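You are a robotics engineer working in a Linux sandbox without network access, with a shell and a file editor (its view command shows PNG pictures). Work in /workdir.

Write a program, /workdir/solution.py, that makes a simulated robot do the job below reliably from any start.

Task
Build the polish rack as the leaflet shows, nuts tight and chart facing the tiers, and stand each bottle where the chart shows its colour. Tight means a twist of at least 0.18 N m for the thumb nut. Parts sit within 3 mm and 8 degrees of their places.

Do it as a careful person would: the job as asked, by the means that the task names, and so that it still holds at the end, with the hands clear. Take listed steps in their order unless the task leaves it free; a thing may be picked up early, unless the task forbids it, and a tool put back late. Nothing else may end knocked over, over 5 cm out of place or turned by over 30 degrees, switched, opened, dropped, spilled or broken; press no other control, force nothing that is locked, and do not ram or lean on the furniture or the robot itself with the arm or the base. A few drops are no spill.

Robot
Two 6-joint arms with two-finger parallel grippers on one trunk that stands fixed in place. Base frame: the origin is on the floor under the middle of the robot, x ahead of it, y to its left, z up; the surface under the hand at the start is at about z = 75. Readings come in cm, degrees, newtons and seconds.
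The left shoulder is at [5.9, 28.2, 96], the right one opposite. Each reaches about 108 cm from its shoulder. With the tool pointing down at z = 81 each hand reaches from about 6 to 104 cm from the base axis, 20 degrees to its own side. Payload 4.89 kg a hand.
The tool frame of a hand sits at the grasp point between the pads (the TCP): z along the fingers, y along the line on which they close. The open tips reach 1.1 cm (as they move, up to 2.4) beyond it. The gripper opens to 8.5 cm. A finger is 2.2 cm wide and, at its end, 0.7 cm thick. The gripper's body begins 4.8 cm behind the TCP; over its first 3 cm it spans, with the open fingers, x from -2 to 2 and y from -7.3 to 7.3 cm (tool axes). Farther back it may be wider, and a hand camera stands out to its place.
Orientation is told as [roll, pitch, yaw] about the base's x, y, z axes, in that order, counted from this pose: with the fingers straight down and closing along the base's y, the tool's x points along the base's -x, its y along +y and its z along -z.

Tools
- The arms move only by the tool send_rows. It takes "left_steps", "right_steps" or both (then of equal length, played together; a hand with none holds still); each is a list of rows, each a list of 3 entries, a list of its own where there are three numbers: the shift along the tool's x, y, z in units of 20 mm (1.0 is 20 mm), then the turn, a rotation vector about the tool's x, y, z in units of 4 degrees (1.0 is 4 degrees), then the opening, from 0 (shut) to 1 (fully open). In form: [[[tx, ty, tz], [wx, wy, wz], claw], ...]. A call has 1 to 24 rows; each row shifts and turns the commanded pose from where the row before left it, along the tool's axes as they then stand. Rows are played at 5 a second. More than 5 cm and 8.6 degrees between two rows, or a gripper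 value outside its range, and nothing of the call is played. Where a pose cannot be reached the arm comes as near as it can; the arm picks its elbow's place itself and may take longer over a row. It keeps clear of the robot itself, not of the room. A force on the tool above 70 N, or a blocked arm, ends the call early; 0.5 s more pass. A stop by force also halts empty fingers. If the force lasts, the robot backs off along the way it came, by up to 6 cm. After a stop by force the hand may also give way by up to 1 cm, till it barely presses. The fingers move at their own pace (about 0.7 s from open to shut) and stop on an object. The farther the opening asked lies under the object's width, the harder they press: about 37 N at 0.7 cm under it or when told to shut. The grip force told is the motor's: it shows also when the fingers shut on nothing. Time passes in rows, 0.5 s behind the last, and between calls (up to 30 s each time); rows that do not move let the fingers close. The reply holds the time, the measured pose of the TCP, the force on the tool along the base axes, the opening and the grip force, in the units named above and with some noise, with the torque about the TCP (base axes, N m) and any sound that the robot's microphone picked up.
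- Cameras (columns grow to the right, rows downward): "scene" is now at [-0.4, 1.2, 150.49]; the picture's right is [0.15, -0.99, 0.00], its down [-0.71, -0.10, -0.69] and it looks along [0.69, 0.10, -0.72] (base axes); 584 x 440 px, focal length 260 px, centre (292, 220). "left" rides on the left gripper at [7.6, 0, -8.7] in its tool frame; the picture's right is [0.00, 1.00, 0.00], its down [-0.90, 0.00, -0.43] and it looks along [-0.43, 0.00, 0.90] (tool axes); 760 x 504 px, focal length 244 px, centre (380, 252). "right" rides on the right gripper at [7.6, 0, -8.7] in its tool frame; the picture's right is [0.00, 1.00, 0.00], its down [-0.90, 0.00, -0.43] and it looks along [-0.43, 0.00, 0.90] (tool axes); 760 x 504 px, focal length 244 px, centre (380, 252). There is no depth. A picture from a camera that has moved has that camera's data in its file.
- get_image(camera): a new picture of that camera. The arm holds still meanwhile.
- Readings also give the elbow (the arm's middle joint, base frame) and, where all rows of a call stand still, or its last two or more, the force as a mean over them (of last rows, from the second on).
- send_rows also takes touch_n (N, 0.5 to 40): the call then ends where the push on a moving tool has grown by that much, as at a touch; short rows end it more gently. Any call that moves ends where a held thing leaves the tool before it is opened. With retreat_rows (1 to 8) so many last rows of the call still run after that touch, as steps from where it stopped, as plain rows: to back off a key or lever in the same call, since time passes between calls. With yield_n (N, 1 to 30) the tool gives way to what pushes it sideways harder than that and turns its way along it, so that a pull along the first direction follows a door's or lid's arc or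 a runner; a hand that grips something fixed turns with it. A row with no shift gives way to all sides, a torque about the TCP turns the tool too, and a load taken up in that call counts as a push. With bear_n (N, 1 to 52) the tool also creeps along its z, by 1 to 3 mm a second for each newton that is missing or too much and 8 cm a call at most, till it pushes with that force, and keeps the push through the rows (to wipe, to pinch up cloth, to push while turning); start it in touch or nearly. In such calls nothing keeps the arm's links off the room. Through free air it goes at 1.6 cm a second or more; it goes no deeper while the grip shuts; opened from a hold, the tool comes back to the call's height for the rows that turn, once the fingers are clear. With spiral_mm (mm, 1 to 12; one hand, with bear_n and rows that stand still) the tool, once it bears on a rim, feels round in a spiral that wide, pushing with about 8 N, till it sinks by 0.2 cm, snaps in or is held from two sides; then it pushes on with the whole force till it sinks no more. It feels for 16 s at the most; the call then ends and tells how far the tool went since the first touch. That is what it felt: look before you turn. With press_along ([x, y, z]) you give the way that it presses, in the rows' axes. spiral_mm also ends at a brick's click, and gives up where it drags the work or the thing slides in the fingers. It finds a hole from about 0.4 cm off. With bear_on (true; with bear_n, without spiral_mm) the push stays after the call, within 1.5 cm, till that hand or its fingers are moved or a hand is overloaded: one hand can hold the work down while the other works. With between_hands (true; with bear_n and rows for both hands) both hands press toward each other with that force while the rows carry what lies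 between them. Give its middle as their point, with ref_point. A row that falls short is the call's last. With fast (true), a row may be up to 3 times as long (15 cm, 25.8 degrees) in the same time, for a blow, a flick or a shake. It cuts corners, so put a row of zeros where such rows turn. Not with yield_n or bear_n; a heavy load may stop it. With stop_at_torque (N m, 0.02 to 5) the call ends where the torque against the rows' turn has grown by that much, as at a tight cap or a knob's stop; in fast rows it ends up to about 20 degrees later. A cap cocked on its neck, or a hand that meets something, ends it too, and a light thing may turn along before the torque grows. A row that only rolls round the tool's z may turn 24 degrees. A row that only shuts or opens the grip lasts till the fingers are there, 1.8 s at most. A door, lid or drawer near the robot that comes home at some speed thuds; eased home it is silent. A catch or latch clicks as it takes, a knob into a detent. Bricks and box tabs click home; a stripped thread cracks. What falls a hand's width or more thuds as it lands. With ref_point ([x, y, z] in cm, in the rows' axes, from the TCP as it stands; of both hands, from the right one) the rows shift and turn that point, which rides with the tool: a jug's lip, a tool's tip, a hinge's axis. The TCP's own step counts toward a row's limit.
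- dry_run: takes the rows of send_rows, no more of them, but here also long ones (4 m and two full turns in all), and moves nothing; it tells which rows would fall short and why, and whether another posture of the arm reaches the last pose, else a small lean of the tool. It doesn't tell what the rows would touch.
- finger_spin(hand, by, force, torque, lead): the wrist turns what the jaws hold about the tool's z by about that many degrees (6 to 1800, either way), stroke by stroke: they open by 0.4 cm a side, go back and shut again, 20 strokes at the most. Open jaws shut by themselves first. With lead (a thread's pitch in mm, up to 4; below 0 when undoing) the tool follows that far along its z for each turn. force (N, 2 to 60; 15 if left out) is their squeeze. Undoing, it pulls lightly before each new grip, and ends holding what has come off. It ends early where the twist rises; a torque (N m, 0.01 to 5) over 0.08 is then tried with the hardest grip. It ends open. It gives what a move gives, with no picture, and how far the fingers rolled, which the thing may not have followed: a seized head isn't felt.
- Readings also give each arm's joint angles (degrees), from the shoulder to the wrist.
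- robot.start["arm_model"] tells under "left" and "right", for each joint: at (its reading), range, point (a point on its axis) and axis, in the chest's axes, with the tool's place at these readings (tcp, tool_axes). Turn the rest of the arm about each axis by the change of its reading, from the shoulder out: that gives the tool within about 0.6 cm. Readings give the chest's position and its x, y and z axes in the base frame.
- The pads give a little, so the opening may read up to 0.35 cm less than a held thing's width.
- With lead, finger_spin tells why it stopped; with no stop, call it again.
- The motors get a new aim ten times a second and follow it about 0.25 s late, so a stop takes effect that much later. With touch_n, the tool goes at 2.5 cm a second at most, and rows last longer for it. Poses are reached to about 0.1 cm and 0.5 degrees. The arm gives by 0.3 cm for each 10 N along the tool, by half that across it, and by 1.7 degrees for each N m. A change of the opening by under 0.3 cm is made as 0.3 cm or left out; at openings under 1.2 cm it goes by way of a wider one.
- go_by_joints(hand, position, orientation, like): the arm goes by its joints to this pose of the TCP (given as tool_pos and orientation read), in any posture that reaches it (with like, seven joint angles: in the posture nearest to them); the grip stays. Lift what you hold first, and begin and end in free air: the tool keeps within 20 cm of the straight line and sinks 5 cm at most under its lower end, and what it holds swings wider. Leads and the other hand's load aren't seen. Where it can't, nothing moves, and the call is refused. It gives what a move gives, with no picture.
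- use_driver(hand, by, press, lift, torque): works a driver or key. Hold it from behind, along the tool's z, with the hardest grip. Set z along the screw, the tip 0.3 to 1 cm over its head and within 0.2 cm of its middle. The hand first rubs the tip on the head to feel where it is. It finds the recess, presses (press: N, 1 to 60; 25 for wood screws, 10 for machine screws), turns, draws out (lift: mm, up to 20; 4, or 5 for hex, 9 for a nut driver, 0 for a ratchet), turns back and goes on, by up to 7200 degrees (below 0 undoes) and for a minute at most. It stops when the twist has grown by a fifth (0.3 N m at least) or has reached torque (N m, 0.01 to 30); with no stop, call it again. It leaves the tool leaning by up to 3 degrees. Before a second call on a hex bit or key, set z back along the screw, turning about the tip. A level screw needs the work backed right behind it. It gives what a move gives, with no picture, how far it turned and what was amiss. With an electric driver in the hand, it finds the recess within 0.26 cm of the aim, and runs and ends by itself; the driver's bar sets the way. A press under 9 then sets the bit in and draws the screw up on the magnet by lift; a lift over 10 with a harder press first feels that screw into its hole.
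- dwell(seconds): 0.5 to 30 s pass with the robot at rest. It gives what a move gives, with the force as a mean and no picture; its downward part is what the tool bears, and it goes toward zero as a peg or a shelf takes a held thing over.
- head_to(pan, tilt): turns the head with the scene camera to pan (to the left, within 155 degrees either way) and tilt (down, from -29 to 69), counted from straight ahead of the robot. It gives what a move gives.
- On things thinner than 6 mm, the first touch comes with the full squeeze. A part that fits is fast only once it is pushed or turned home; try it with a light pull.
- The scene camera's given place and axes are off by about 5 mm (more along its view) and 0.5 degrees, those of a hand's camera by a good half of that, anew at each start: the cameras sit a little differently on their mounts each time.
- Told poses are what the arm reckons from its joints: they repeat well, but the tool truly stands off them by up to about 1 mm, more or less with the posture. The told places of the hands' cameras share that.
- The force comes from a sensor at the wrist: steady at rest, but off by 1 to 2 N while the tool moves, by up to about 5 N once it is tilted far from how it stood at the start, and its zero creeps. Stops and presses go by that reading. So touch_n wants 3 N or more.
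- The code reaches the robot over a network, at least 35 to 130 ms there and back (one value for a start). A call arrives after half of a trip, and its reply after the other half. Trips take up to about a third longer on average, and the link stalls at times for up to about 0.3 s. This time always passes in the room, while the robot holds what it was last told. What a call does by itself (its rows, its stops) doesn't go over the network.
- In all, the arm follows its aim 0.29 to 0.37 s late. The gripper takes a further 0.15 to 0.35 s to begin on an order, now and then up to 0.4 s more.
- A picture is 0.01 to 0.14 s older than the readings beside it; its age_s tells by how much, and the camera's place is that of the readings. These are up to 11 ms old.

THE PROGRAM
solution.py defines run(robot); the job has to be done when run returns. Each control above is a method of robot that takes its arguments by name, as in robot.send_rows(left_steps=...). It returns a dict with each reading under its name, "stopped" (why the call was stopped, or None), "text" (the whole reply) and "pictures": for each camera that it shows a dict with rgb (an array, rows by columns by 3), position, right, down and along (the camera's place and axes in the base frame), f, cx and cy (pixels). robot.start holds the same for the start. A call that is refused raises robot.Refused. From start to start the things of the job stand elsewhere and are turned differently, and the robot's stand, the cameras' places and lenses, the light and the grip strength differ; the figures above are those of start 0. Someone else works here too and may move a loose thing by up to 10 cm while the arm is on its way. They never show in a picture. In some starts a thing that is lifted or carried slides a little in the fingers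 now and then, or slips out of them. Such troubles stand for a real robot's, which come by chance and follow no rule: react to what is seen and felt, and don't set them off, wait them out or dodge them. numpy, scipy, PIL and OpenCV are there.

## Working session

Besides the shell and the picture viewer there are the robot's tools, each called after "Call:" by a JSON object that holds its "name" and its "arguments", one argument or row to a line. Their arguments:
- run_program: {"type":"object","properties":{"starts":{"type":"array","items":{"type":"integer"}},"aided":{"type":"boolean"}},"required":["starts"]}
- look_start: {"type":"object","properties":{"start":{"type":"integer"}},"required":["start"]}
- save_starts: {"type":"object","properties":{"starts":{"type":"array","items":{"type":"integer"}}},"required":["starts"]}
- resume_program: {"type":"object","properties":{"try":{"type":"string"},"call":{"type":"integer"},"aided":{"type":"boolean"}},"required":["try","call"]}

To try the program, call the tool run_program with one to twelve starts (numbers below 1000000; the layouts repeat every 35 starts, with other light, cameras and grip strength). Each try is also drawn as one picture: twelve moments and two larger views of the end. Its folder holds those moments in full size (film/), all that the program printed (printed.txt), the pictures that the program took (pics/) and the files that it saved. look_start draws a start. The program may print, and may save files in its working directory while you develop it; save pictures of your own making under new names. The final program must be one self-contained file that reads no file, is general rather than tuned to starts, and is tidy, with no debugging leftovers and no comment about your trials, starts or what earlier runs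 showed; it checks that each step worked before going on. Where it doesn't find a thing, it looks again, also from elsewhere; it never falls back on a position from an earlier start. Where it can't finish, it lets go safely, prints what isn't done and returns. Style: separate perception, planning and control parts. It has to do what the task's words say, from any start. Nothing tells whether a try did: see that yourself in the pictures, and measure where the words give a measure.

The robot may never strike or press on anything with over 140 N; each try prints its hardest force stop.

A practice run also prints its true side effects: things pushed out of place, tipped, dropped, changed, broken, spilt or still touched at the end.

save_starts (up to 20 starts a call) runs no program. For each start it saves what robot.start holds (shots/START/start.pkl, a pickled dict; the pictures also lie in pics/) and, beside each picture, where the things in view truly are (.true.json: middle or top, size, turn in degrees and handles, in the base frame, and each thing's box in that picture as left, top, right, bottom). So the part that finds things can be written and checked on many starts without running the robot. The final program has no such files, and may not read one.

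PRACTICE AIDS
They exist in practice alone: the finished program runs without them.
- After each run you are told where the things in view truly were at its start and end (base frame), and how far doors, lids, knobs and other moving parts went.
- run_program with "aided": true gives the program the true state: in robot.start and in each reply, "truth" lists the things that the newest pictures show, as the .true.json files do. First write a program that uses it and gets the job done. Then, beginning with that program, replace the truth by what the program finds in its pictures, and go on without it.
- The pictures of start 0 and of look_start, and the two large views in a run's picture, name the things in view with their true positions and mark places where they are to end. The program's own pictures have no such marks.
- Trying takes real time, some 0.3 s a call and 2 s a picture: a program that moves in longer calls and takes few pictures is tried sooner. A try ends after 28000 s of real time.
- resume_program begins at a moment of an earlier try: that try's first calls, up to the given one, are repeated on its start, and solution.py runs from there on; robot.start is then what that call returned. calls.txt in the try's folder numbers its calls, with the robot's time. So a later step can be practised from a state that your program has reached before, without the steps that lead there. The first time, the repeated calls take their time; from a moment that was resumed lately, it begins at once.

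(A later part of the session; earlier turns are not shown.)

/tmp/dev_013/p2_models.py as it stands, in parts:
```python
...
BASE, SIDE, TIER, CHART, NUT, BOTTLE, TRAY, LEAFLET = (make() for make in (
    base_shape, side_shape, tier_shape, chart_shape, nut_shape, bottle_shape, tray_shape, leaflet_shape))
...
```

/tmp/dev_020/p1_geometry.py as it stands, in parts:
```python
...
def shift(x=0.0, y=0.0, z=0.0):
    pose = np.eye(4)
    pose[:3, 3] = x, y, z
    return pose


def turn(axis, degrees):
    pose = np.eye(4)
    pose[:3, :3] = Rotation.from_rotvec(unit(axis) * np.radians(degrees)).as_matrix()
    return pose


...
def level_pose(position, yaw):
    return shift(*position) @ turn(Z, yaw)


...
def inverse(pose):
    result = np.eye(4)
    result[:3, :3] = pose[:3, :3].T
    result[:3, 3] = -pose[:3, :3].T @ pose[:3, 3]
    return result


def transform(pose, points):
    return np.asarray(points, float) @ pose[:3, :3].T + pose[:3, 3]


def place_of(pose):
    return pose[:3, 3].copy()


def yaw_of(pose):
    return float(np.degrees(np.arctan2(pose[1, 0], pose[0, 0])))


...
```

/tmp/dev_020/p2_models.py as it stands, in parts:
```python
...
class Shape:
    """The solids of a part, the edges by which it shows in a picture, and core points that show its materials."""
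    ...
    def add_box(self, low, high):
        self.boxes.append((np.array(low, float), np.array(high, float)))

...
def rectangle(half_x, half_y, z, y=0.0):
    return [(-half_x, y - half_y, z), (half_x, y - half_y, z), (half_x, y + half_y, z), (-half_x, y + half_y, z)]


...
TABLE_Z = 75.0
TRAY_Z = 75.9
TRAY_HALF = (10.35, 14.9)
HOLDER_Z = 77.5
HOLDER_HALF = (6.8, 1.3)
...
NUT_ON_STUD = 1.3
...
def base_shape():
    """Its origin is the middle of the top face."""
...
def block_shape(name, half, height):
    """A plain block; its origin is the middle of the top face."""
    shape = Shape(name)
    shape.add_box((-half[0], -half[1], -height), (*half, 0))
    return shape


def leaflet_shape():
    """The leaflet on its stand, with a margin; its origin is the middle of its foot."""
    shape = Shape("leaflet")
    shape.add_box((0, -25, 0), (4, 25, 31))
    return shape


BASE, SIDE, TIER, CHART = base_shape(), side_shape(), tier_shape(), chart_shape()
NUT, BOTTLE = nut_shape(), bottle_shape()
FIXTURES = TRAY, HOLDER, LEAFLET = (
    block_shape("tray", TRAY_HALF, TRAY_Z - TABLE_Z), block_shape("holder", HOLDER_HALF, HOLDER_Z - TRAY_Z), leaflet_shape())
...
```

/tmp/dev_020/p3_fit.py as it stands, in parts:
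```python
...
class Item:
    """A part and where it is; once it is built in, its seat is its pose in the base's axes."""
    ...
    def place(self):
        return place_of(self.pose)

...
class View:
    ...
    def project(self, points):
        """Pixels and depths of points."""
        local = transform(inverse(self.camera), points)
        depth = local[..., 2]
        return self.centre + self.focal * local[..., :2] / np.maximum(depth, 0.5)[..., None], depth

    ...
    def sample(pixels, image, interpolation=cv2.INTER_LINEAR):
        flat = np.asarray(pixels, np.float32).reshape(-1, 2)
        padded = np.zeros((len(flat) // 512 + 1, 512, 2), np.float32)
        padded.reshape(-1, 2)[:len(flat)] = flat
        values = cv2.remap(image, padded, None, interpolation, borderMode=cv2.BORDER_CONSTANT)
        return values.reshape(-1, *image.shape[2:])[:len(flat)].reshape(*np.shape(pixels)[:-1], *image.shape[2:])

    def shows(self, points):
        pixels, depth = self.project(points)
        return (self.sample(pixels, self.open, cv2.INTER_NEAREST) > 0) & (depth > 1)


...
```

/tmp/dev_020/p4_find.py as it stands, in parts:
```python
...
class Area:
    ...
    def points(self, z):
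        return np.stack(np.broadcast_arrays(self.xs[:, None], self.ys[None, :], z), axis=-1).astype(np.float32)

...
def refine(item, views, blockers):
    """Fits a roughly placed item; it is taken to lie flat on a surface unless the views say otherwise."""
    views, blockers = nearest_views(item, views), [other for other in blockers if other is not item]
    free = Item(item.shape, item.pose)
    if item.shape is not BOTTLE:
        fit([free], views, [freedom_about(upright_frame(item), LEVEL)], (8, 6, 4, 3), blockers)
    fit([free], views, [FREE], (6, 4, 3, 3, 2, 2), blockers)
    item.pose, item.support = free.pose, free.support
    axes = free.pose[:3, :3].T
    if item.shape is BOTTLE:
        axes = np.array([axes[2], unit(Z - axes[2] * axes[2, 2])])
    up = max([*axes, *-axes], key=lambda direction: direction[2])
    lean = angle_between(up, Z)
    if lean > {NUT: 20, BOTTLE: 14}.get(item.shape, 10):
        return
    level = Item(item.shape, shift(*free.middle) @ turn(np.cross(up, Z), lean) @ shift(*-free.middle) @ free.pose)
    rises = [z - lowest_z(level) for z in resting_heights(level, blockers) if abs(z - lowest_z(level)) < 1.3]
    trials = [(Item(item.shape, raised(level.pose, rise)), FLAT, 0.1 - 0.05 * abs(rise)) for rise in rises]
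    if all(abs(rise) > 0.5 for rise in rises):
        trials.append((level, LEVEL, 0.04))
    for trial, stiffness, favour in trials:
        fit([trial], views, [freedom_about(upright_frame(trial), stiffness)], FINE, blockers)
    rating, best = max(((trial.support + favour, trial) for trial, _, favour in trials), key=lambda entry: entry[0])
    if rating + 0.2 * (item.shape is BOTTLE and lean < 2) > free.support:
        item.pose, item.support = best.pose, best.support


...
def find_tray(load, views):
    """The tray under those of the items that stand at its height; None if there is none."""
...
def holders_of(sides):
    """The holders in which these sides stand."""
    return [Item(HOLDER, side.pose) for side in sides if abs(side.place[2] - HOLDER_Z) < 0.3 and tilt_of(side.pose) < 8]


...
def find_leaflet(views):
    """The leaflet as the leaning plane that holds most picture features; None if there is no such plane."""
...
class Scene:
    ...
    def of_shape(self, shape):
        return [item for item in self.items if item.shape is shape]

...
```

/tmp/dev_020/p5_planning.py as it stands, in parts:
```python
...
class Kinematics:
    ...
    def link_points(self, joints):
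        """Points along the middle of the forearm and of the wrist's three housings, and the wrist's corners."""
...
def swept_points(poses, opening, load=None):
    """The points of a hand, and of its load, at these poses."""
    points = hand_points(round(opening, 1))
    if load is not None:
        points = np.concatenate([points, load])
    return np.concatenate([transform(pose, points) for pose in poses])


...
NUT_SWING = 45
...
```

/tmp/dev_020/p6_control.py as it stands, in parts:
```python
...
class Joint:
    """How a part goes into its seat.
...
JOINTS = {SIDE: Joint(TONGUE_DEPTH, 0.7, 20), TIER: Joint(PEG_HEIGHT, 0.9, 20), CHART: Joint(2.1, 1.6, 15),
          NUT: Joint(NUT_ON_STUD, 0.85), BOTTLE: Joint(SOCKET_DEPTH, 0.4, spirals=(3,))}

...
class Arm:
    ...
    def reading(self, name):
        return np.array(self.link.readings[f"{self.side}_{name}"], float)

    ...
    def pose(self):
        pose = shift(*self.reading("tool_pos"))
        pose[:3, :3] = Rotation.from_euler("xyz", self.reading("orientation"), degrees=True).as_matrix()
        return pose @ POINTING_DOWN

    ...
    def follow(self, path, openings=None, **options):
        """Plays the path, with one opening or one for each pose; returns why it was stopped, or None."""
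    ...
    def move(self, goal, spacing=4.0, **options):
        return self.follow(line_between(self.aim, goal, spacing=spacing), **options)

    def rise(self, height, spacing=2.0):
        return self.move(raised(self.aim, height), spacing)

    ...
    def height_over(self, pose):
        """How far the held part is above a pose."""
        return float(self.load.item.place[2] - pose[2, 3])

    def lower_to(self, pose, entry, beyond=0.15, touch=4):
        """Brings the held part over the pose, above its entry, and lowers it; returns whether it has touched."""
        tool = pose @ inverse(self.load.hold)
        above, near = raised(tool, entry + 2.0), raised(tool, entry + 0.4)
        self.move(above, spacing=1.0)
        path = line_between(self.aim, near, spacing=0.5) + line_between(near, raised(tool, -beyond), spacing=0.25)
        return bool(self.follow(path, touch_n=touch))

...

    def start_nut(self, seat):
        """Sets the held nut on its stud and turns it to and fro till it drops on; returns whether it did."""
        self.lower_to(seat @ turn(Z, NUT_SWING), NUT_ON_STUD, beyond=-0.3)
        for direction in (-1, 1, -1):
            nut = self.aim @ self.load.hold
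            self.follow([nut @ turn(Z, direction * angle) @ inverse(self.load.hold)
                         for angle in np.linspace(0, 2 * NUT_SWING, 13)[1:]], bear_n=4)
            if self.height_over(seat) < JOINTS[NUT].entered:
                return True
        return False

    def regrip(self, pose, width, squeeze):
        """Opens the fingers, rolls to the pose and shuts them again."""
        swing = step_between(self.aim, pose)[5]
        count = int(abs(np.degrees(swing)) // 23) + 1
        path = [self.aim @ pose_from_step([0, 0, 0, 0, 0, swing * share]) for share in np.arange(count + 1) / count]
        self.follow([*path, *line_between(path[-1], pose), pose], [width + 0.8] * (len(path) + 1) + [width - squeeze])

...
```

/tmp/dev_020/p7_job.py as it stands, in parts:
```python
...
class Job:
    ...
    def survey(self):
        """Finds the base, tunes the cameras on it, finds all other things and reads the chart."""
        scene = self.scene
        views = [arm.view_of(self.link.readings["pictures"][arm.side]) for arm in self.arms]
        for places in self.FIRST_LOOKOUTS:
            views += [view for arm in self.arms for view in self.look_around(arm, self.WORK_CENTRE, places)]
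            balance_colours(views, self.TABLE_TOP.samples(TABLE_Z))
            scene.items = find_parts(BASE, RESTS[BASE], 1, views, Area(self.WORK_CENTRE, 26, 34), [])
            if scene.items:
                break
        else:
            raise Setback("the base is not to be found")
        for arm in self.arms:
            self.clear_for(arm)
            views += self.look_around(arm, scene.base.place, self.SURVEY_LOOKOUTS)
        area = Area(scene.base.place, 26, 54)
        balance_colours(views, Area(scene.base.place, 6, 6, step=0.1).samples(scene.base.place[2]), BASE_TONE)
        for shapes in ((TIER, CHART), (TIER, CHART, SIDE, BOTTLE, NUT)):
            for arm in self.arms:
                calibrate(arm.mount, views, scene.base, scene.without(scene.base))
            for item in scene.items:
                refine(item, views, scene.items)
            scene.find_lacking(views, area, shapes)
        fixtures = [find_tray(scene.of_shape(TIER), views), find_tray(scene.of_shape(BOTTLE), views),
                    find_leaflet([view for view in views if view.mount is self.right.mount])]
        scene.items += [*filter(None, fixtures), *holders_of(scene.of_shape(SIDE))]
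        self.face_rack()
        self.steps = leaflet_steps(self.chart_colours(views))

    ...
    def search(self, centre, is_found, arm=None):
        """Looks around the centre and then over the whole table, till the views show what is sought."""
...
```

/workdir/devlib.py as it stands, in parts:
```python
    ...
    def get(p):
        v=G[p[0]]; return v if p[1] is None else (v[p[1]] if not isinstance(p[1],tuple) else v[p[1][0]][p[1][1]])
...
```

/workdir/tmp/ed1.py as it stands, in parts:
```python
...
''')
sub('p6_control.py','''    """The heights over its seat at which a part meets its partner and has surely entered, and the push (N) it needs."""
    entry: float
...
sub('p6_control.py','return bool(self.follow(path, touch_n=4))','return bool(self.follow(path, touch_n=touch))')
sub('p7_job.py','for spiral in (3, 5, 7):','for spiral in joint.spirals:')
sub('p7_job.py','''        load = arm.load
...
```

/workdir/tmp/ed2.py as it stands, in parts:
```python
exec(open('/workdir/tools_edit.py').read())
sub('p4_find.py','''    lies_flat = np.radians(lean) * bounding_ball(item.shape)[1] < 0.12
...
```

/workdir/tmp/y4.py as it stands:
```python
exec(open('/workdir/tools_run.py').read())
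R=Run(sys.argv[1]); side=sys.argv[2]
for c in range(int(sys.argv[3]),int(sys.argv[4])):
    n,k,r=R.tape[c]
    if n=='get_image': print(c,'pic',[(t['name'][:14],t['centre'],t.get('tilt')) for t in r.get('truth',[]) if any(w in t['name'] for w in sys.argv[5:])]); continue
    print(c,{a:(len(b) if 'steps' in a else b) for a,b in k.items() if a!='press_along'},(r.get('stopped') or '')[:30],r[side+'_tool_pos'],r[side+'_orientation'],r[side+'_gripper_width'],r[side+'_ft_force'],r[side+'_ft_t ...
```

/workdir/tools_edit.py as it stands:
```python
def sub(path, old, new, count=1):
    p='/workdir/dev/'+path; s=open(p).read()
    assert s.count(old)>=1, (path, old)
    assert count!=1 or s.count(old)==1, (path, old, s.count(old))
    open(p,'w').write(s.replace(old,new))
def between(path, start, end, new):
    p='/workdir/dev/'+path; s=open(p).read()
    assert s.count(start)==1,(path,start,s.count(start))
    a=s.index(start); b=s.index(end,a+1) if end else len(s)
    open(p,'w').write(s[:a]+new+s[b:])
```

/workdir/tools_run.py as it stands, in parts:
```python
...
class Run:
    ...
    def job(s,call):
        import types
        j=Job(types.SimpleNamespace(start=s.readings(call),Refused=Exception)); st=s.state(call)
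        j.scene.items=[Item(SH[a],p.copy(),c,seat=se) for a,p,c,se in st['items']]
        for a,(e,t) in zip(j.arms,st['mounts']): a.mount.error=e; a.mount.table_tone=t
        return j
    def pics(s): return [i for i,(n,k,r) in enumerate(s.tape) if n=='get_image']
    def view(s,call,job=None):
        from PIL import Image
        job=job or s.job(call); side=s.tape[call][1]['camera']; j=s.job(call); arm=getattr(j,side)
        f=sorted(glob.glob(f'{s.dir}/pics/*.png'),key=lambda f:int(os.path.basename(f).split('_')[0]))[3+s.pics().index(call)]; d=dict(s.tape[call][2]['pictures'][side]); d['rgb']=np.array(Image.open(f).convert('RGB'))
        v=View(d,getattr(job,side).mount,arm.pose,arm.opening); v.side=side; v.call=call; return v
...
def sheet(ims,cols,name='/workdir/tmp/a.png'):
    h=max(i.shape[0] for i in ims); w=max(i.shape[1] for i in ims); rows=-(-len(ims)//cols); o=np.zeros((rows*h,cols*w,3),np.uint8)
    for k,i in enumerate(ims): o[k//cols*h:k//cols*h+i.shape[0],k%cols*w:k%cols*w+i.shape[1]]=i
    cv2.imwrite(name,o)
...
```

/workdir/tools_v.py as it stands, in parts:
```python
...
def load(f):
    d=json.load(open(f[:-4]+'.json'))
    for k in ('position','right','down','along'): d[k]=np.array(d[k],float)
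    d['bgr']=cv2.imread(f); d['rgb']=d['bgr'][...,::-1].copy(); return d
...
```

```bash
cd /workdir && grep -n -B12 -A12 "passed its limit\|did not arrive" runs/020_start114/log.txt | cut -c1-200 | head -50
```

```text
161-[344 750s]  plan bottle purple [42.42, -22.54, 76.36] [-90.0, -80.05, 82.24] s=0.89 ASIDE right c=1.5 w=1.6 ['yaw -8 lean 0 gap 2.0', 'yaw -0 lean 0 gap 2.0'] 
162-[344 750s]  plan bottle purple [42.42, -22.54, 76.36] [-90.0, -80.05, 82.24] s=0.89 right c=1.5 w=1.6 ['yaw -8 lean 0 gap 2.0', 'yaw 90 lean 0 gap 2.0'] 
163-[348 758s]  confirm True bottle purple [42.39, -22.53, 76.38] [94.41, -90.0, -102.4] s=0.82 moved [0.02, 0.01, 0.03, -0.23, 0.0, -0.0] 
164-[352 766s]  take F[-0.4, -0.7, -0.4] M[0.11, -0.04, 0.0] o1.72 
165-[353 766s]  fit_held [0.0, -0.0, -0.0, 0.01, -0.0, 0.0] s=0.89 
166-[353 766s] >put_down [ 62.  -31.4  77.3]
167-[355 771s]  measure_load slip [0.08, -0.0, 0.0, 0.01, -0.1, 0.0] s=0.67 F[0.0, -0.1, 0.1] M[0.02, -0.02, 0.02] o1.72 
168-[357 776s]  follow STOP stopped in row 9 (right hand): the force on the tool changed by as muc F[-0.9, -0.1, 1.1] M[0.03, -0.11, 0.03] o1.72 
169-[357 776s]  lower_to True h=-0.03 F[-0.9, -0.1, 1.1] M[0.03, -0.11, 0.03] o1.72 
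170-[359 779s] >attempt ===== purple bottle
171-[359 779s]  plan bottle purple [62.05, -31.41, 77.3] [90.0, -90.0, 0.0] s=0.67 ASIDE right c=0.3 w=1.6 ['yaw -90 lean 65 gap 2.0', 'yaw 0 lean 25 gap 2.0'] 
172-[359 779s]  plan bottle purple [62.05, -31.41, 77.3] [90.0, -90.0, 0.0] s=0.67 right c=0.3 w=1.6 ['yaw -90 lean 65 gap 2.0', 'yaw 0 lean 25 gap 2.0'] 
173:[361 790s]  follow STOP stopped in row 9 (right hand): the force on the tool passed its limit  F[-2.8, 2.8, 8.9] M[-0.48, -0.25, -0.18] o3.16 
174:[361 790s] !!pick the right hand did not arrive: stopped in row 9 (right hand): the force on the tool passed its limit at 78 N (the readings are from after the stop); the commanded pose is now the
175-[361 790s] >recover .
176-[361 790s] >attempt ===== purple bottle
177-[361 790s]  plan bottle purple [62.05, -31.41, 77.3] [90.0, 90.0, 0.0] s=0.67 ASIDE right c=0.6 w=1.6 ['yaw -90 lean 45 gap 2.0', 'yaw 0 lean 45 gap 2.0'] 
178-[361 790s]  plan bottle purple [62.05, -31.41, 77.3] [90.0, 90.0, 0.0] s=0.67 right c=0.6 w=1.6 ['yaw -90 lean 45 gap 2.0', 'yaw 15 lean 45 gap 2.0'] 
179-[365 796s]  confirm True bottle purple [61.94, -31.36, 77.28] [92.65, 89.99, 3.1] s=0.82 moved [0.02, -0.11, -0.04, -0.46, 0.0, 0.01] 
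180-[369 804s]  take F[-1.4, 1.4, 0.7] M[-0.33, -0.22, -0.18] o1.68 
181-[370 804s]  fit_held [-0.2, 0.06, -0.08, 0.05, 3.29, -0.03] s=0.90 
182-[370 804s] >put_down [ 62.  -32.   75.9]
183-[372 811s]  measure_load slip [0.06, 0.02, 0.01, 0.11, 0.29, -0.05] s=0.74 F[2.0, 1.4, -0.4] M[-0.18, 0.17, -0.09] o1.68 
184-[374 815s]  follow STOP stopped in row 10 (right hand): the force on the tool changed by as mu F[2.4, 1.2, 0.7] M[-0.16, 0.09, -0.09] o1.68 
185-[374 815s]  lower_to True h=0.06 F[2.4, 1.2, 0.7] M[-0.16, 0.09, -0.09] o1.68 
186-[376 818s] >attempt ===== purple bottle
```

```bash
cd /workdir && python3 tmp/y4.py 020_start114 right 359 366; cat > tmp/y5.py <<'EOF'
exec(open('/workdir/tools_run.py').read())
R=Run('020_start114'); P=R.pics()
j=R.job(361); a=j.right
print(a.pose.round(2)); l,w=a.kinematics.link_points(a.joints); print(w.round(1))
print([(str(i),i.place.round(1).tolist()) for i in j.scene.items if i.shape in FIXTURES])
ims=[]
pts=swept_points([a.pose],a.opening)
for c in [p for p in P if p<60 and R.tape[p][1]['camera']=='right'][3:5]+[355,363]:
    if c not in P: continue
    v=R.view(c); im=np.clip(v.rgb[...,::-1],0,255).astype(np.uint8).copy()
    for p in v.project(pts[::3])[0]: cv2.circle(im,tuple(map(int,p)),1,(0,0,255),-1)
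    ims.append(im)
sheet(ims,2)
EOF
python3 tmp/y5.py; python3 -c "
import json
d=json.load(open('/workdir/shots/9/pics/000_scene.true.json')) if __import__('os').path.exists('/workdir/shots/9/pics/000_scene.true.json') else None
print([t['name'] for t in (d if isinstance(d,list) else d.get('things',[]))])"
```

```text
359 {'right_steps': 3}  [61.98, -36.88, 84.24] [0.1, 0.2, 90.0] 3.2 [0.1, -0.9, 0.5] [0.13, 0.01, 0.0]
360 {'right_steps': 24}  [65.22, -47.64, 90.15] [36.8, 40.8, -41.3] 3.16 [-1.1, 1.8, 1.9] [-0.43, -0.18, -0.18]
361 {'right_steps': 9} stopped in row 9 (right hand): [66.34, -50.34, 85.49] [5.0, 66.8, -85.8] 3.16 [-2.8, 2.8, 8.9] [-0.48, -0.25, -0.18]
362 {'right_steps': 3}  [65.94, -48.18, 86.15] [-0.1, 44.7, -90.4] 3.16 [-1.4, 0.8, 2.4] [-0.35, -0.22, -0.17]
363 pic []
364 {'right_steps': 3}  [62.02, -42.16, 82.89] [0.0, 44.6, -90.4] 3.16 [-0.7, 0.9, 2.0] [-0.3, -0.15, -0.11]
365 pic []
[[-3.000e-02  1.000e+00  2.000e-02  6.634e+01]
 [ 3.900e-01 -1.000e-02  9.200e-01 -5.034e+01]
 [ 9.200e-01  3.000e-02 -3.900e-01  8.549e+01]
 [ 0.000e+00  0.000e+00  0.000e+00  1.000e+00]]
[[ 53.4 -79.  103.2]
 [ 61.4 -69.  103.2]
 [ 65.9 -72.6  95. ]
 [ 66.1 -63.4  91.1]]
[('tray', [56.6, 29.8, 75.9]), ('tray', [56.4, -28.6, 75.9]), ('leaflet', [69.9, -25.1, 75.0]), ('holder', [57.4, 42.9, 77.5]), ('holder', [57.1, 38.4, 77.5])]
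['slotted rack base', 'stepped side', 'stepped side', 'bottle tier', 'bottle tier', 'bottle tier', 'gel polish bottle', 'gel polish bottle', 'gel polish bottle', 'gel polish bottle', 'gel polish bottle', 'gel polish bottle', 'gel polish bottle', 'gel polish bottle', 'gel polish bottle', 'colour chart']
```

View /workdir/tmp/a.png

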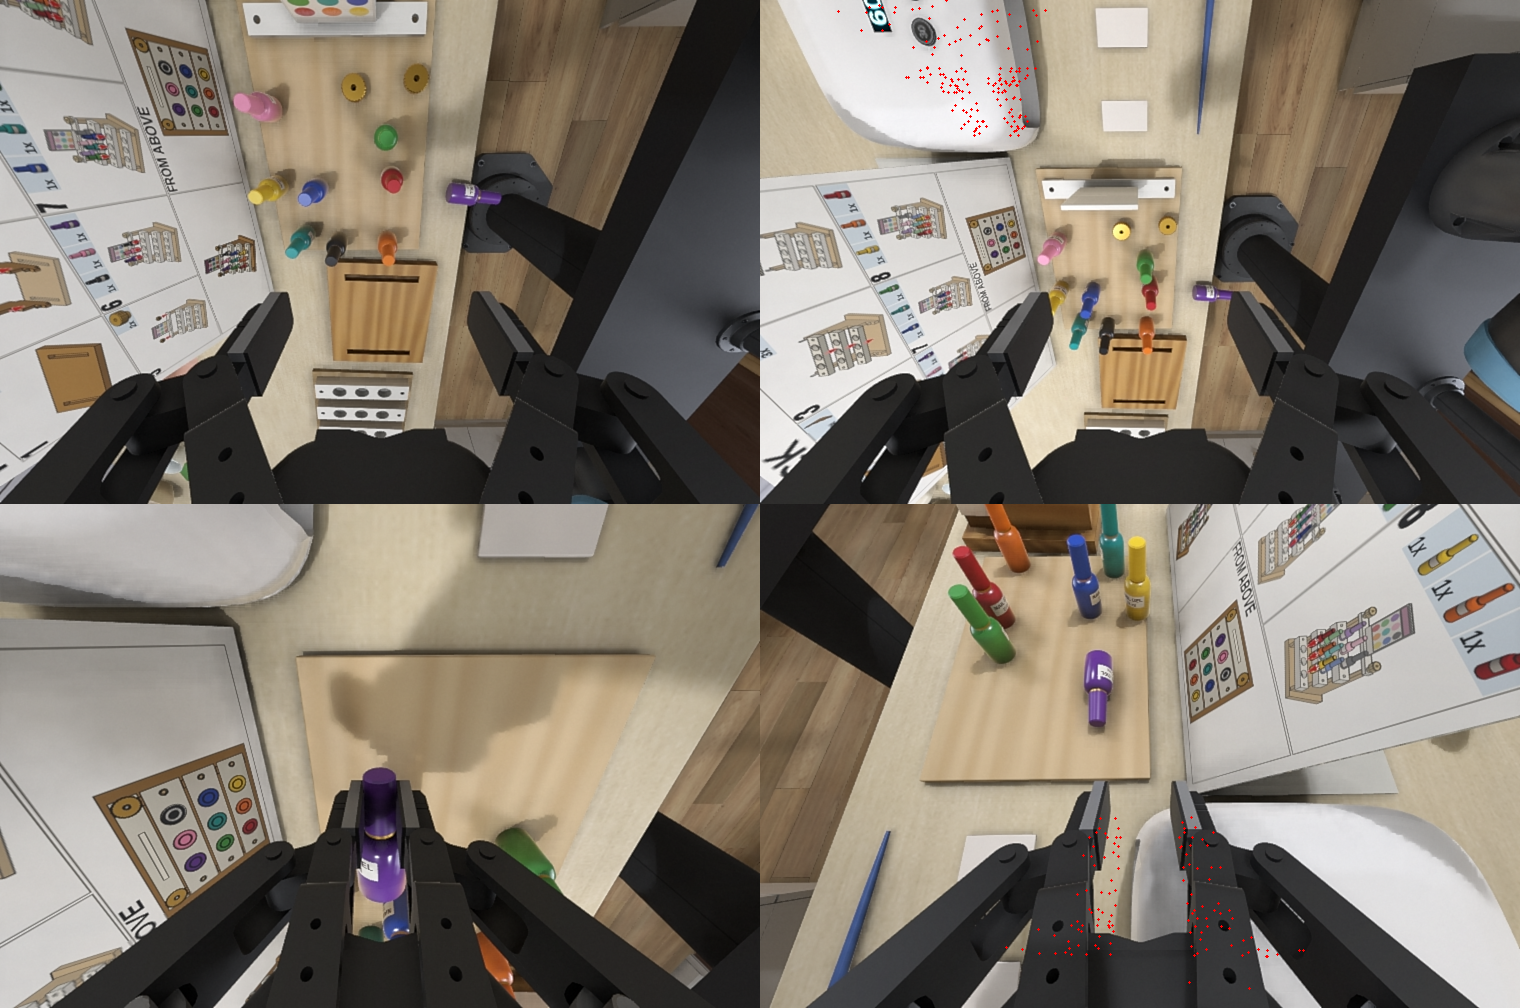

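```bash
cd /workdir && cat > tmp/y6.py <<'EOF'
exec(open('/workdir/tools_run.py').read())
ims=[]
for name in sys.argv[1:]:
    R=Run(name); P=[p for p in R.pics() if p<=R.states[0]['call']]; j=R.job(R.states[0]['call'])
    vs=[R.view(c,j) for c in P]
    xs=np.arange(115,35,-0.25); ys=np.arange(95,-95,-0.25)
    G=np.stack(np.broadcast_arrays(xs[:,None],ys[None,:],TABLE_Z),-1)
    best=np.full(G.shape[:2],1e9); out=np.zeros((*G.shape[:2],3))
    for v in vs:
        uv,d=v.project(G); ok=v.shows(G); dist=np.linalg.norm(G-v.eye,axis=-1); m=ok&(dist<best)
        out[m]=v.sample(uv,v.rgb)[m]; best[m]=dist[m]
    im=out[...,::-1].clip(0,255).astype(np.uint8).copy()
    for t in j.scene.of_shape(TRAY):
        c=transform(t.pose,np.array(rectangle(*TRAY_HALF,0))); cv2.polylines(im,[np.c_[(95-c[:,1])*4,(115-c[:,0])*4].astype(np.int32)],True,(0,0,255),1)
    cv2.putText(im,name,(5,15),0,0.5,(0,255,255),1); ims.append(im)
sheet(ims,2)
EOF
python3 tmp/y6.py 020_start114 020_start131 020_start135 020_start122 020_start120 020_start127
```

```text
(no output)
```

View /workdir/tmp/a.png

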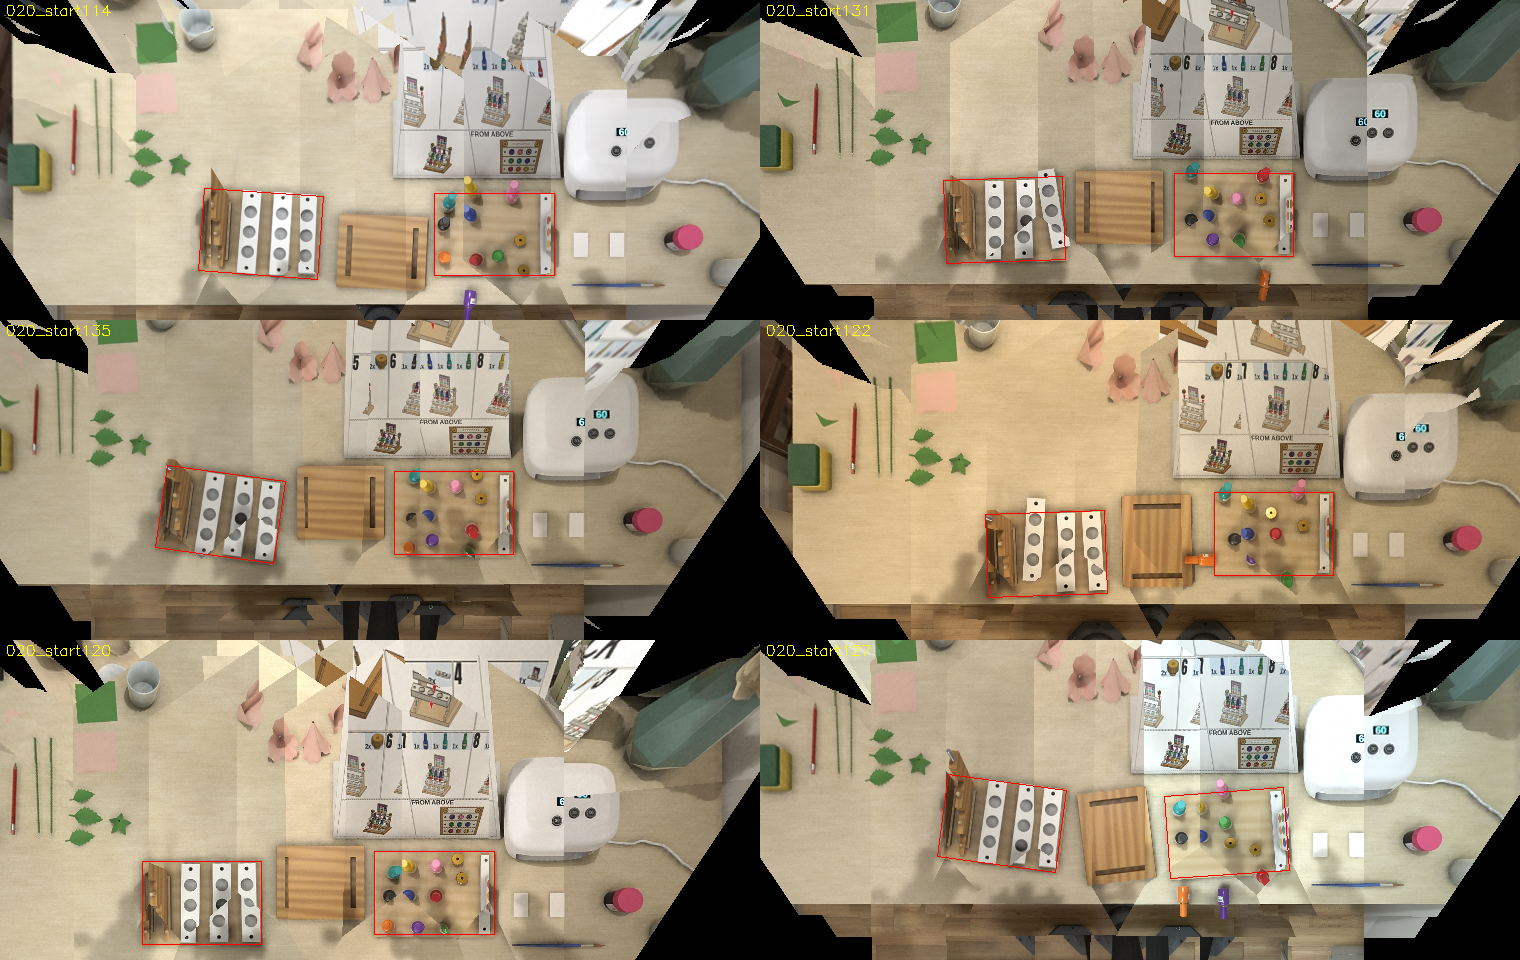

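```bash
cd /workdir && cat > tmp/y7.py <<'EOF'
import glob,re
for f in sorted(glob.glob('/workdir/runs/0[12][0-9]_*/log.txt'))[-24:]:
    L=open(f).read().split('\n'); cur=''; out=[]
    for l in L:
        m=re.search(r'=====\s(.*)',l)
        if m: cur=m.group(1)
        if 'nut' not in cur: continue
        m=re.search(r'confirm True nut \[.*?, .*?, (.*?)\] \[(.*?), (.*?),',l)
        if m: out.append(f'| z{m.group(1)}')
        m=re.search(r'measure_load slip \[(.*?), .*?, (.*?), .*?, (.*?),',l)
        if m: out.append(f'sl({m.group(1)},{m.group(2)},{m.group(3)})')
        m=re.search(r'lower_to (\w*) ?h=(\S+)',l)
        if m: out.append(f'{m.group(1)[:1]}{m.group(2)}')
        m=re.search(r'start_nut (\w+) off \[.*?, .*?, (.*?),',l)
        if m: out.append(f'>{m.group(1)[0]}{m.group(2)}')
        m=re.search(r'tighten (\S+)',l)
        if m: out.append(f't{m.group(1)[1:4]}')
    if out: print(f.split('/')[-2][4:].replace('start',''),*out)
EOF
python3 tmp/y7.py; sed -n 383,423p dev/p4_find.py; grep -n "FIXTURES\|LEAFLET" dev/p*.py | cut -c1-150
```

```text
48 | z75.9 sl(0.04,-0.09,-0.1) T0.53 >T0.5 t.28 | z75.9 sl(0.13,0.02,0.1) T0.45 >T0.43 t.30
55 | z75.9 sl(-0.03,-0.08,-0.2) T0.55 >T0.51 t.27 | z75.9 sl(-0.3,-0.19,3.24) T1.64 >T0.81 t.31
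69 | z75.9 sl(-0.03,0.03,-0.2) T0.01 | z75.9 sl(-0.29,0.03,2.2) T0.64 >T0.62 t.29 | z75.9 sl(0.04,-0.02,-0.4) T0.57 >T0.55 t.30
99 | z75.9 sl(0.04,-0.02,-0.2) T0.49 >T0.46 t.28 | z75.9 sl(0.11,0.03,-0.19) T1.37 >T0.64 t.29
114 | z75.9 sl(-0.2,0.11,-0.19) T0.72 >T0.71 t.27 | z75.9 sl(0.16,-0.04,0.1) T0.50 >T0.47 t.25 t.27
115 | z75.9 sl(-0.01,-0.04,-0.2) T0.56 >T0.55 t.28 | z75.9 sl(-0.0,0.07,-0.2) T0.51 >T0.48 t.27
119 | z75.9 sl(-0.04,-0.01,0.0) T0.50 >T0.47 t.32 | z75.9 sl(-0.08,0.1,1.53) T1.48 >T0.8 t.34
120 | z75.9 sl(-0.28,0.17,1.4) T1.59 >F1.62 sl(-0.16,0.1,0.43) T0.74 >T0.71 t.32 | z75.9 sl(-0.08,0.16,1.6) T0.65 >T0.63 t.29
122 | z75.9 sl(-0.02,-0.02,-0.1) T0.55 >T0.54 t.29 | z75.9 sl(0.11,0.03,0.0) T0.65 >T0.61 t.28
126 | z75.9 sl(-0.01,-0.07,0.0) T0.65 >T0.63 t.27 | z75.9 sl(0.1,-0.04,-0.1) T0.65 >T0.64 t.34
127 | z75.9 sl(0.02,-0.06,-0.2) T0.56 >T0.53 t.27 | z75.9 sl(0.11,0.01,-0.2) T-0.01 | z75.9 sl(0.18,-0.07,0.01) T0.59 >T0.57 t.27
131 | z75.9 sl(-0.16,0.12,1.42) T0.65 >T0.61 t.32 | z75.9 sl(-0.04,0.17,1.05) T1.53 >T0.57 t.30
132 | z76.24 sl(-0.02,0.03,-0.14) T1.76 >F0.91 sl(-0.16,0.08,-11.73) | z75.9 sl(-0.23,0.15,2.51) sl(-0.16,0.03,-0.2) T0.26
135 | z75.9 sl(0.05,0.17,1.63) T0.18 | z75.9 sl(-0.14,0.07,0.2) T0.64 >T0.63 t.27 | z75.9 sl(0.12,0.05,-0.2) T0.56 >T0.54 t.29
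136 | z75.9 sl(0.1,0.0,-0.1) T0.45 >T0.42 t.27 | z75.9 sl(0.13,0.08,-0.29) T0.64 >T0.61 t.27
138 | z75.9 sl(-0.07,-0.0,0.1) T0.55 >T0.54 t.25 t.32 | z75.9 sl(-0.06,0.05,0.0) T0.60 >T0.58 t.27 t.30
def textured_points(views):
    """Places of picture features that are found in two views."""
    sift = cv2.SIFT_create(3000, contrastThreshold=0.02)
    features = [(view, *sift.detectAndCompute(view.rgb.mean(axis=2).astype(np.uint8), view.open)) for view in views]
    points = [np.zeros((0, 3))]
    for (first, spots, looks), (second, other_spots, other_looks) in itertools.combinations(features, 2):
        if min(len(spots), len(other_spots)) < 2:
            continue
        pairs = [best for best, next_best in cv2.BFMatcher().knnMatch(looks, other_looks, k=2)
                 if best.distance < 0.85 * next_best.distance]
        rays = first.rays(np.reshape([spots[pair.queryIdx].pt for pair in pairs], (-1, 2)))
        other_rays = second.rays(np.reshape([other_spots[pair.trainIdx].pt for pair in pairs], (-1, 2)))
        normals, baseline = np.cross(rays, other_rays), second.eye - first.eye
        spread = (normals ** 2).sum(axis=1) + 1e-9
        ranges = (np.cross(baseline, other_rays) * normals).sum(axis=1) / spread
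        meet = (np.abs(unit(normals) @ baseline) < 0.4) & (spread > 0.03) & (ranges > 5) & (ranges < 70)
        points.append(first.eye + ranges[meet, None] * rays[meet])
    return np.concatenate(points)


def find_leaflet(views):
    """The leaflet as the leaning plane that holds most picture features; None if there is no such plane."""
    points = textured_points(views)
    points = points[(points[:, 2] > TABLE_Z + 2) & (points[:, 2] < TABLE_Z + 35)]
    if len(points) < 40:
        return None
    groups = []
    for yaw, lean in itertools.product(range(-60, 61, 3), range(15, 46, 3)):
        depths = points @ (turn(Z, yaw) @ turn(Y, lean))[:3, 0]
        near = np.abs(depths[:, None] - depths[None, ::5]) < 0.6
        groups.append(near[:, near.sum(axis=0).argmax()])
    points = points[max(groups, key=np.sum)]
    if len(points) < 40:
        return None
    middle = points.mean(axis=0)
    normal = np.linalg.svd(points - middle, full_matrices=False)[2][2]
    pose = pose_along(middle, Z - normal * normal[2], normal * np.sign(normal[0]))
    across = np.percentile(transform(inverse(pose), points)[:, 1], (3, 97)).mean()
    return Item(LEAFLET, pose @ shift(0, across, (TABLE_Z - middle[2]) / pose[2, 2]))


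dev/p2_models.py:201:FIXTURES = TRAY, HOLDER, LEAFLET = (
dev/p4_find.py:186:            if other is not item and other.shape not in FIXTURES:
dev/p4_find.py:235:    solid = [other for other in others if other is not item and other.shape not in (HOLDER, LEAFLET)]
dev/p4_find.py:421:    return Item(LEAFLET, pose @ shift(0, across, (TABLE_Z - middle[2]) / pose[2, 2]))
dev/p4_find.py:560:            if item.shape not in (BASE, *FIXTURES) and (item.seat is not None) == built:
dev/p5_planning.py:239:    tall = [other for other in obstacles if other.shape in (SIDE, CHART, LEAFLET)]
```

```bash
cd /workdir && cat > tmp/y8.py <<'EOF'
import pickle,glob,numpy as np
o=[]
for f in sorted(glob.glob('/workdir/runs/0[12][0-9]_*/states.pkl')):
    if f.split('/')[-2]<'016': continue
    st=pickle.load(open(f,'rb'))[0]['items']
    L=[p for n,p,c,s in st if n=='leaflet']; T=min([p for n,p,c,s in st if n=='tray'],key=lambda p:p[1,3])
    o.append(f"{f.split('/')[-2][9:]}:{(L[0]-T)[:2,3].round(1).tolist()}y{np.degrees(np.arctan2(L[0][1,0],L[0][0,0])):.0f}" if L else 'none')
print(*o)
EOF
python3 tmp/y8.py; sed -n 345,349p dev/p4_find.py; grep -n "def yaw_of" -A3 dev/p1_geometry.py;  grep -n "def level_pose" -A3 dev/p1_geometry.py
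```

```text
102:[14.9, 5.2]y0 63:[13.7, 4.1]y-0 71:[14.5, 4.7]y0 81:[12.6, 6.6]y-1 6:[13.6, 4.7]y1 7:[13.7, 5.4]y0 8:[13.5, 4.6]y0 12:[13.4, 4.5]y-0 13:[13.5, 5.7]y-0 16:[13.3, 4.6]y0 18:[14.0, 4.0]y0 19:[12.9, 5.4]y-2 20:[13.2, 4.1]y0 21:[14.7, 6.0]y-0 23:[13.9, 5.8]y-1 24:[13.4, 4.6]y0 25:[12.7, 5.6]y2 50:[13.2, 4.5]y-0 9:[13.6, 2.9]y0 48:[13.4, 4.1]y0 55:[13.1, 3.3]y0 69:[13.4, 3.9]y0 99:[13.2, 4.1]y0 114:[13.5, 3.5]y0 115:[13.5, 4.7]y0 119:[13.3, 4.1]y0 120:[13.2, 4.2]y0 122:[13.4, 4.4]y0 126:[14.7, 5.0]y-0 127:[14.6, 3.5]y1 131:[13.6, 4.2]y0 132:[13.1, 4.5]y0 135:[13.3, 5.9]y0 136:[13.6, 4.4]y0 138:[13.4, 4.6]y0
def holders_of(sides):
    """The holders in which these sides stand."""
    return [Item(HOLDER, side.pose) for side in sides if abs(side.place[2] - HOLDER_Z) < 0.3 and tilt_of(side.pose) < 8]


89:def yaw_of(pose):
90-    return float(np.degrees(np.arctan2(pose[1, 0], pose[0, 0])))
91-
92-
57:def level_pose(position, yaw):
58-    return shift(*position) @ turn(Z, yaw)
59-
60-
```

```bash
cd /workdir && cat > tmp/ed3.py <<'EOF'
exec(open('/workdir/tools_edit.py').read())
sub('p2_models.py','''FIXTURES = TRAY, HOLDER, LEAFLET = (
    block_shape("tray", TRAY_HALF, TRAY_Z - TABLE_Z), block_shape("holder", HOLDER_HALF, HOLDER_Z - TRAY_Z), leaflet_shape())
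''','''TRAY, HOLDER = block_shape("tray", TRAY_HALF, TRAY_Z - TABLE_Z), block_shape("holder", HOLDER_HALF, HOLDER_Z - TRAY_Z)
LEAFLET, LAMP = leaflet_shape(), lamp_shape()
FIXTURES = TRAY, HOLDER, LEAFLET, LAMP
''')
sub('p2_models.py','''BASE, SIDE, TIER, CHART = base_shape()''','''def lamp_shape():
    """The room that the nail lamp takes beside the leaflet, with a margin; its origin is the leaflet's."""
    shape = Shape("lamp")
    shape.add_box((-6, -52, 0), (24, -20.5, 11))
    return shape


BASE, SIDE, TIER, CHART = base_shape()''')
sub('p4_find.py','other.shape not in (HOLDER, LEAFLET)]','other.shape not in (HOLDER, LEAFLET, LAMP)]')
sub('p4_find.py','''def find_leaflet(views):
    """The leaflet as the leaning plane that holds most picture features; None if there is no such plane."""''','''def find_leaflet(views):
    """The leaflet, as the leaning plane that holds most picture features, and the lamp beside it; [] if there is none."""''')
between('p4_find.py','''    if len(points) < 40:
        return None
    groups = []''','    for yaw, lean in itertools','''    if len(points) < 40:
        return []
    groups = []
''')
sub('p4_find.py','''    if len(points) < 40:
        return None
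    middle = points.mean(axis=0)''','''    if len(points) < 40:
        return []
    middle = points.mean(axis=0)''')
sub('p4_find.py','''    return Item(LEAFLET, pose @ shift(0, across, (TABLE_Z - middle[2]) / pose[2, 2]))
''','''    foot = pose @ shift(0, across, (TABLE_Z - middle[2]) / pose[2, 2])
    return [Item(LEAFLET, foot), Item(LAMP, level_pose(place_of(foot), yaw_of(foot)))]
''')
sub('p7_job.py','''        fixtures = [find_tray(scene.of_shape(TIER), views), find_tray(scene.of_shape(BOTTLE), views),
                    find_leaflet([view for view in views if view.mount is self.right.mount])]
        scene.items += [*filter(None, fixtures), *holders_of(scene.of_shape(SIDE))]
''','''        scene.items += filter(None, [find_tray(scene.of_shape(shape), views) for shape in (TIER, BOTTLE)])
        scene.items += holders_of(scene.of_shape(SIDE))
        scene.items += find_leaflet([view for view in views if view.mount is self.right.mount])
''')
sub('p4_find.py','''    if rating + 0.2 * (item.shape is BOTTLE and lean < 2) > free.support:
''','''    is_level = lean < {NUT: 8, BOTTLE: 2}.get(item.shape, 0)
    if rating + 0.2 * is_level > free.support:
''')
sub('p6_control.py','NUT: Joint(NUT_ON_STUD, 0.85)','NUT: Joint(NUT_ON_STUD, 1.08)')
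between('p6_control.py','    def start_nut(self, seat):','    def regrip(','''    def weigh(self):
        """The downward force on the tool at rest."""
        self.follow([self.aim] * 4)
        return -float(self.reading("ft_force")[2])

    def start_nut(self, seat):
        """Sets the held nut on its stud and turns it to and fro till it drops on; returns whether it did."""
        free_weight = self.weigh()
        self.lower_to(seat @ turn(Z, NUT_SWING), NUT_ON_STUD, beyond=-0.3)
        entered = max(JOINTS[NUT].entered, self.height_over(seat) - 0.55)
        for direction in (-1, 1, -1):
            nut = self.aim @ self.load.hold
            self.follow([nut @ turn(Z, direction * angle) @ inverse(self.load.hold)
                         for angle in np.linspace(0, 2 * NUT_SWING, 13)[1:]], bear_n=4)
            if self.height_over(seat) < entered:
                return True
        return self.is_caught(free_weight)

    def is_caught(self, free_weight):
        """Pulls lightly at the load; if that takes more than its weight, it is let down again."""
        before = self.aim
        self.rise(0.6, spacing=0.2)
        if self.weigh() < free_weight + 1.8:
            return False
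        self.move(before, spacing=0.2)
        return True

''')
EOF
python3 tmp/ed3.py; cat tmp/fake.py | cut -c1-220
```

```text
exec(open('/workdir/devlib.py').read())
import types
SH={s.name:s for s in (BASE,SIDE,TIER,CHART,NUT,BOTTLE,*FIXTURES)}
class Fake:
    class Refused(Exception): pass
    def __init__(s,n):
        s.start=pickle.load(open(f'/workdir/shots/{n}/start.pkl','rb')); s.t=0; s.calls=0; s.pics=0; s.width=None; s.strokes=0; s.tw=0
        s.arms={k:Arm(Link(s),k) for k in ('left','right')}; s.P={k:a.pose for k,a in s.arms.items()}; s.J={k:a.joints for k,a in s.arms.items()}; s.O={'left':8.5,'right':8.5}
    def get_image(s,camera): s.pics+=1; s.t+=0.1; return {'pictures':{camera:None}}
    def send_rows(s,**kw):
        k='left' if 'left_steps' in kw else 'right'; rows=kw[k+'_steps']; assert 1<=len(rows)<=24; s.calls+=1; stopped=None; s.t+=0.6
        for t,w,o in rows:
            t=np.array(t)*2; w=np.array(w)*4
            assert np.linalg.norm(t)<=5 and (np.linalg.norm(w)<=8.6 or (np.abs(w[:2]).max()<1e-3 and abs(w[2])<=24 and np.abs(t[:2]).max()<1e-3)),(t,w)
            assert 0<=o<=1
            s.P[k]=s.P[k]@pose_from_step(np.r_[t,np.radians(w)]); j=s.arms[k].kinematics.solve(s.P[k],s.J[k])
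            if j is None: print('  IK FAIL',k,s.P[k][:3,3])
            else: s.J[k]=j
            s.t+=max(0.2,np.linalg.norm(t)/2.5*('touch_n' in kw))+0.6*(abs(o*8.5-s.O[k])>0.01 and not t.any() and np.abs(w).max()<1e-3); s.O[k]=o*8.5
        if 'stop_at_torque' in kw:
            s.strokes+=1; s.tw=0
            if s.strokes%26==0: stopped='torque'; s.tw=1e-9
        elif s.tw and len(rows)==2: s.tw+=0.08
        R=(s.P[k]@POINTING_DOWN)[:3,:3]; ja=np.array(s.start[k+'_joint angles'],float); ja[s.arms[k].kinematics.moving]=s.J[k]
        return {'stopped':stopped,k+'_tool_pos':s.P[k][:3,3],k+'_orientation':Rotation.from_matrix(R).as_euler('xyz',degrees=True),k+'_joint angles':ja,k+'_gripper_width':max(s.O[k],s.width or 0),k+'_ft_torque':[0,0,s.tw
Arm.view_of=lambda self,p: types.SimpleNamespace(tool=self.pose,hide=lambda p:0)
Scene.confirm=lambda *a:True; Scene.unseen=lambda *a,**k:[]; Scene.track_rack=lambda *a:True
def fit_held(item,*a): item.support=1
sighting=lambda *a,**k:1
_lt=Arm.lower_to
def lower_to(self,pose,entry,beyond=0.15,touch=4): _lt(self,pose,entry,min(beyond,0)); return True
Arm.lower_to=lower_to
_pd=Job.put_down
def put_down(self,arm,pose):
    l=arm.load; print(f'  {arm.side[0]}:{l.item} {tilt_of(l.origin):.0f}>{tilt_of(pose):.0f}@{pose[0,3]:.0f},{pose[1,3]:.0f} l{tilt_of(pose@l.grasp.tool@POINTING_DOWN):.0f}'); _pd(self,arm,pose)
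Job.put_down=put_down
_take=Arm.take
def take(self,item,grasp): self.link.robot.width=grasp.width; _take(self,item,grasp)
Arm.take=take
_plan=Job.plan
def plan(self,item,goals,gap):
    t=time.time(); r=_plan(self,item,goals,gap); obs=self.scene.without(item)
    if r:
        a,T=r; o=[]
        for p in (T.start,T.goal):
            tool=p@T.grasp.tool; y,l=yaw_and_lean(tool); o.append(f'yaw {y:.0f} lean {np.degrees(np.linalg.norm(l)):.0f} gap {stance_gap([tool],T.grasp.opening,obs):.1f}')
        if VERB or gap.gap<0: print(f'  {item} tilt {tilt_of(item.pose):.0f} {"ASIDE " if len(goals)>1 else ""}{a.side} c={T.grasp.cost:.1f} w={T.grasp.width:.1f}',o,f'{time.time()-t:.1f}s')
    elif VERB: print(f'  {item} NO PLAN gap {gap} goals {len(goals)} {time.time()-t:.1f}s')
    return r
Job.plan=plan
VERB='-v' in sys.argv
_travel=Arm.travel
def travel(self,goal,obs,opening=None):
    try: _travel(self,goal,obs,opening)
    except Setback:
        f=lambda p:(p[:3,3].round(1).tolist(),round(yaw_and_lean(p)[0]),np.degrees(yaw_and_lean(p)[1]).round().tolist())
        obs=[i for i in obs if not self.load or i is not self.load.item]
        print('  TRAVEL',sys._getframe(1).f_code.co_name,f(self.aim),f(goal),self.joints.round().tolist(),joints_at(self.kinematics,self.joints,self.aim,goal,obs)); raise Unfinished('x')
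Arm.travel=travel
for n in [int(a) for a in sys.argv[1:] if a!='-v'] or SURV:
    def survey(self):
        self.scene.items=[Item(SH[a],p,c) for a,p,c in pickle.load(open(f'/workdir/tmp/scene{n}.pkl','rb'))]; self.scene.items+=holders_of(self.scene.of_shape(SIDE))
        for arm in self.arms:
            self.clear_for(arm); assert len(self.look_around(arm,self.scene.base.place,self.SURVEY_LOOKOUTS))==6
        self.face_rack(); self.steps=leaflet_steps([CN[:3],CN[3:6],CN[6:]])
    Job.survey=survey
    print('layout',n); t0=time.time(); f=Fake(n); run(f); print(f'  robot {f.t:.0f}s calls {f.calls} pics {f.pics} cpu {time.time()-t0:.0f}s',flush=True)
```

```bash
cd /workdir && cat > tmp/ed4.py <<'EOF'
exec(open('/workdir/tools_edit.py').read())
sub('p6_control.py','''        entered = max(JOINTS[NUT].entered, self.height_over(seat) - 0.55)
''','')
sub('p6_control.py','if self.height_over(seat) < entered:','if self.height_over(seat) < JOINTS[NUT].entered:')
EOF
python3 tmp/ed4.py; sed -i "s/self.scene.items+=holders_of(self.scene.of_shape(SIDE))/self.scene.items+=holders_of(self.scene.of_shape(SIDE))+[Item(LAMP,level_pose(l.place,yaw_of(l.pose))) for l in self.scene.of_shape(LEAFLET) if not self.scene.of_shape(LAMP)]/" tmp/fake.py; ls tmp/scene*.pkl | tr '\n' ' '; cat tmp/s2.py | head -30
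```

```text
tmp/scene0.pkl tmp/scene1.pkl tmp/scene10.pkl tmp/scene11.pkl tmp/scene12.pkl tmp/scene13.pkl tmp/scene14.pkl tmp/scene15.pkl tmp/scene16.pkl tmp/scene17.pkl tmp/scene18.pkl tmp/scene19.pkl tmp/scene2.pkl tmp/scene20.pkl tmp/scene21.pkl tmp/scene22.pkl tmp/scene23.pkl tmp/scene24.pkl tmp/scene25.pkl tmp/scene26.pkl tmp/scene27.pkl tmp/scene28.pkl tmp/scene29.pkl tmp/scene3.pkl tmp/scene30.pkl tmp/scene31.pkl tmp/scene32.pkl tmp/scene33.pkl tmp/scene34.pkl tmp/scene4.pkl tmp/scene5.pkl tmp/scene6.pkl tmp/scene7.pkl tmp/scene8.pkl tmp/scene9.pkl # report of recorded surveys: s2.py run...
__name__='x'; exec(open('/workdir/tmp/s1.py').read())
for d in sys.argv[1:]:
    name=os.path.basename(d); R=Run(name); st=R.states[0]
    items=[Item(SH[a],p,c) for a,p,c,s in st['items']]
    report(name,items,[s[3] for s in st['steps']],f"call {st['call']}")
    if len(st['steps']): pickle.dump([(i.shape.name,i.pose,i.colour) for i in items if i.shape is not HOLDER],open(f"/workdir/tmp/scene{int(name.split('start')[1])%35}.pkl",'wb'))
```

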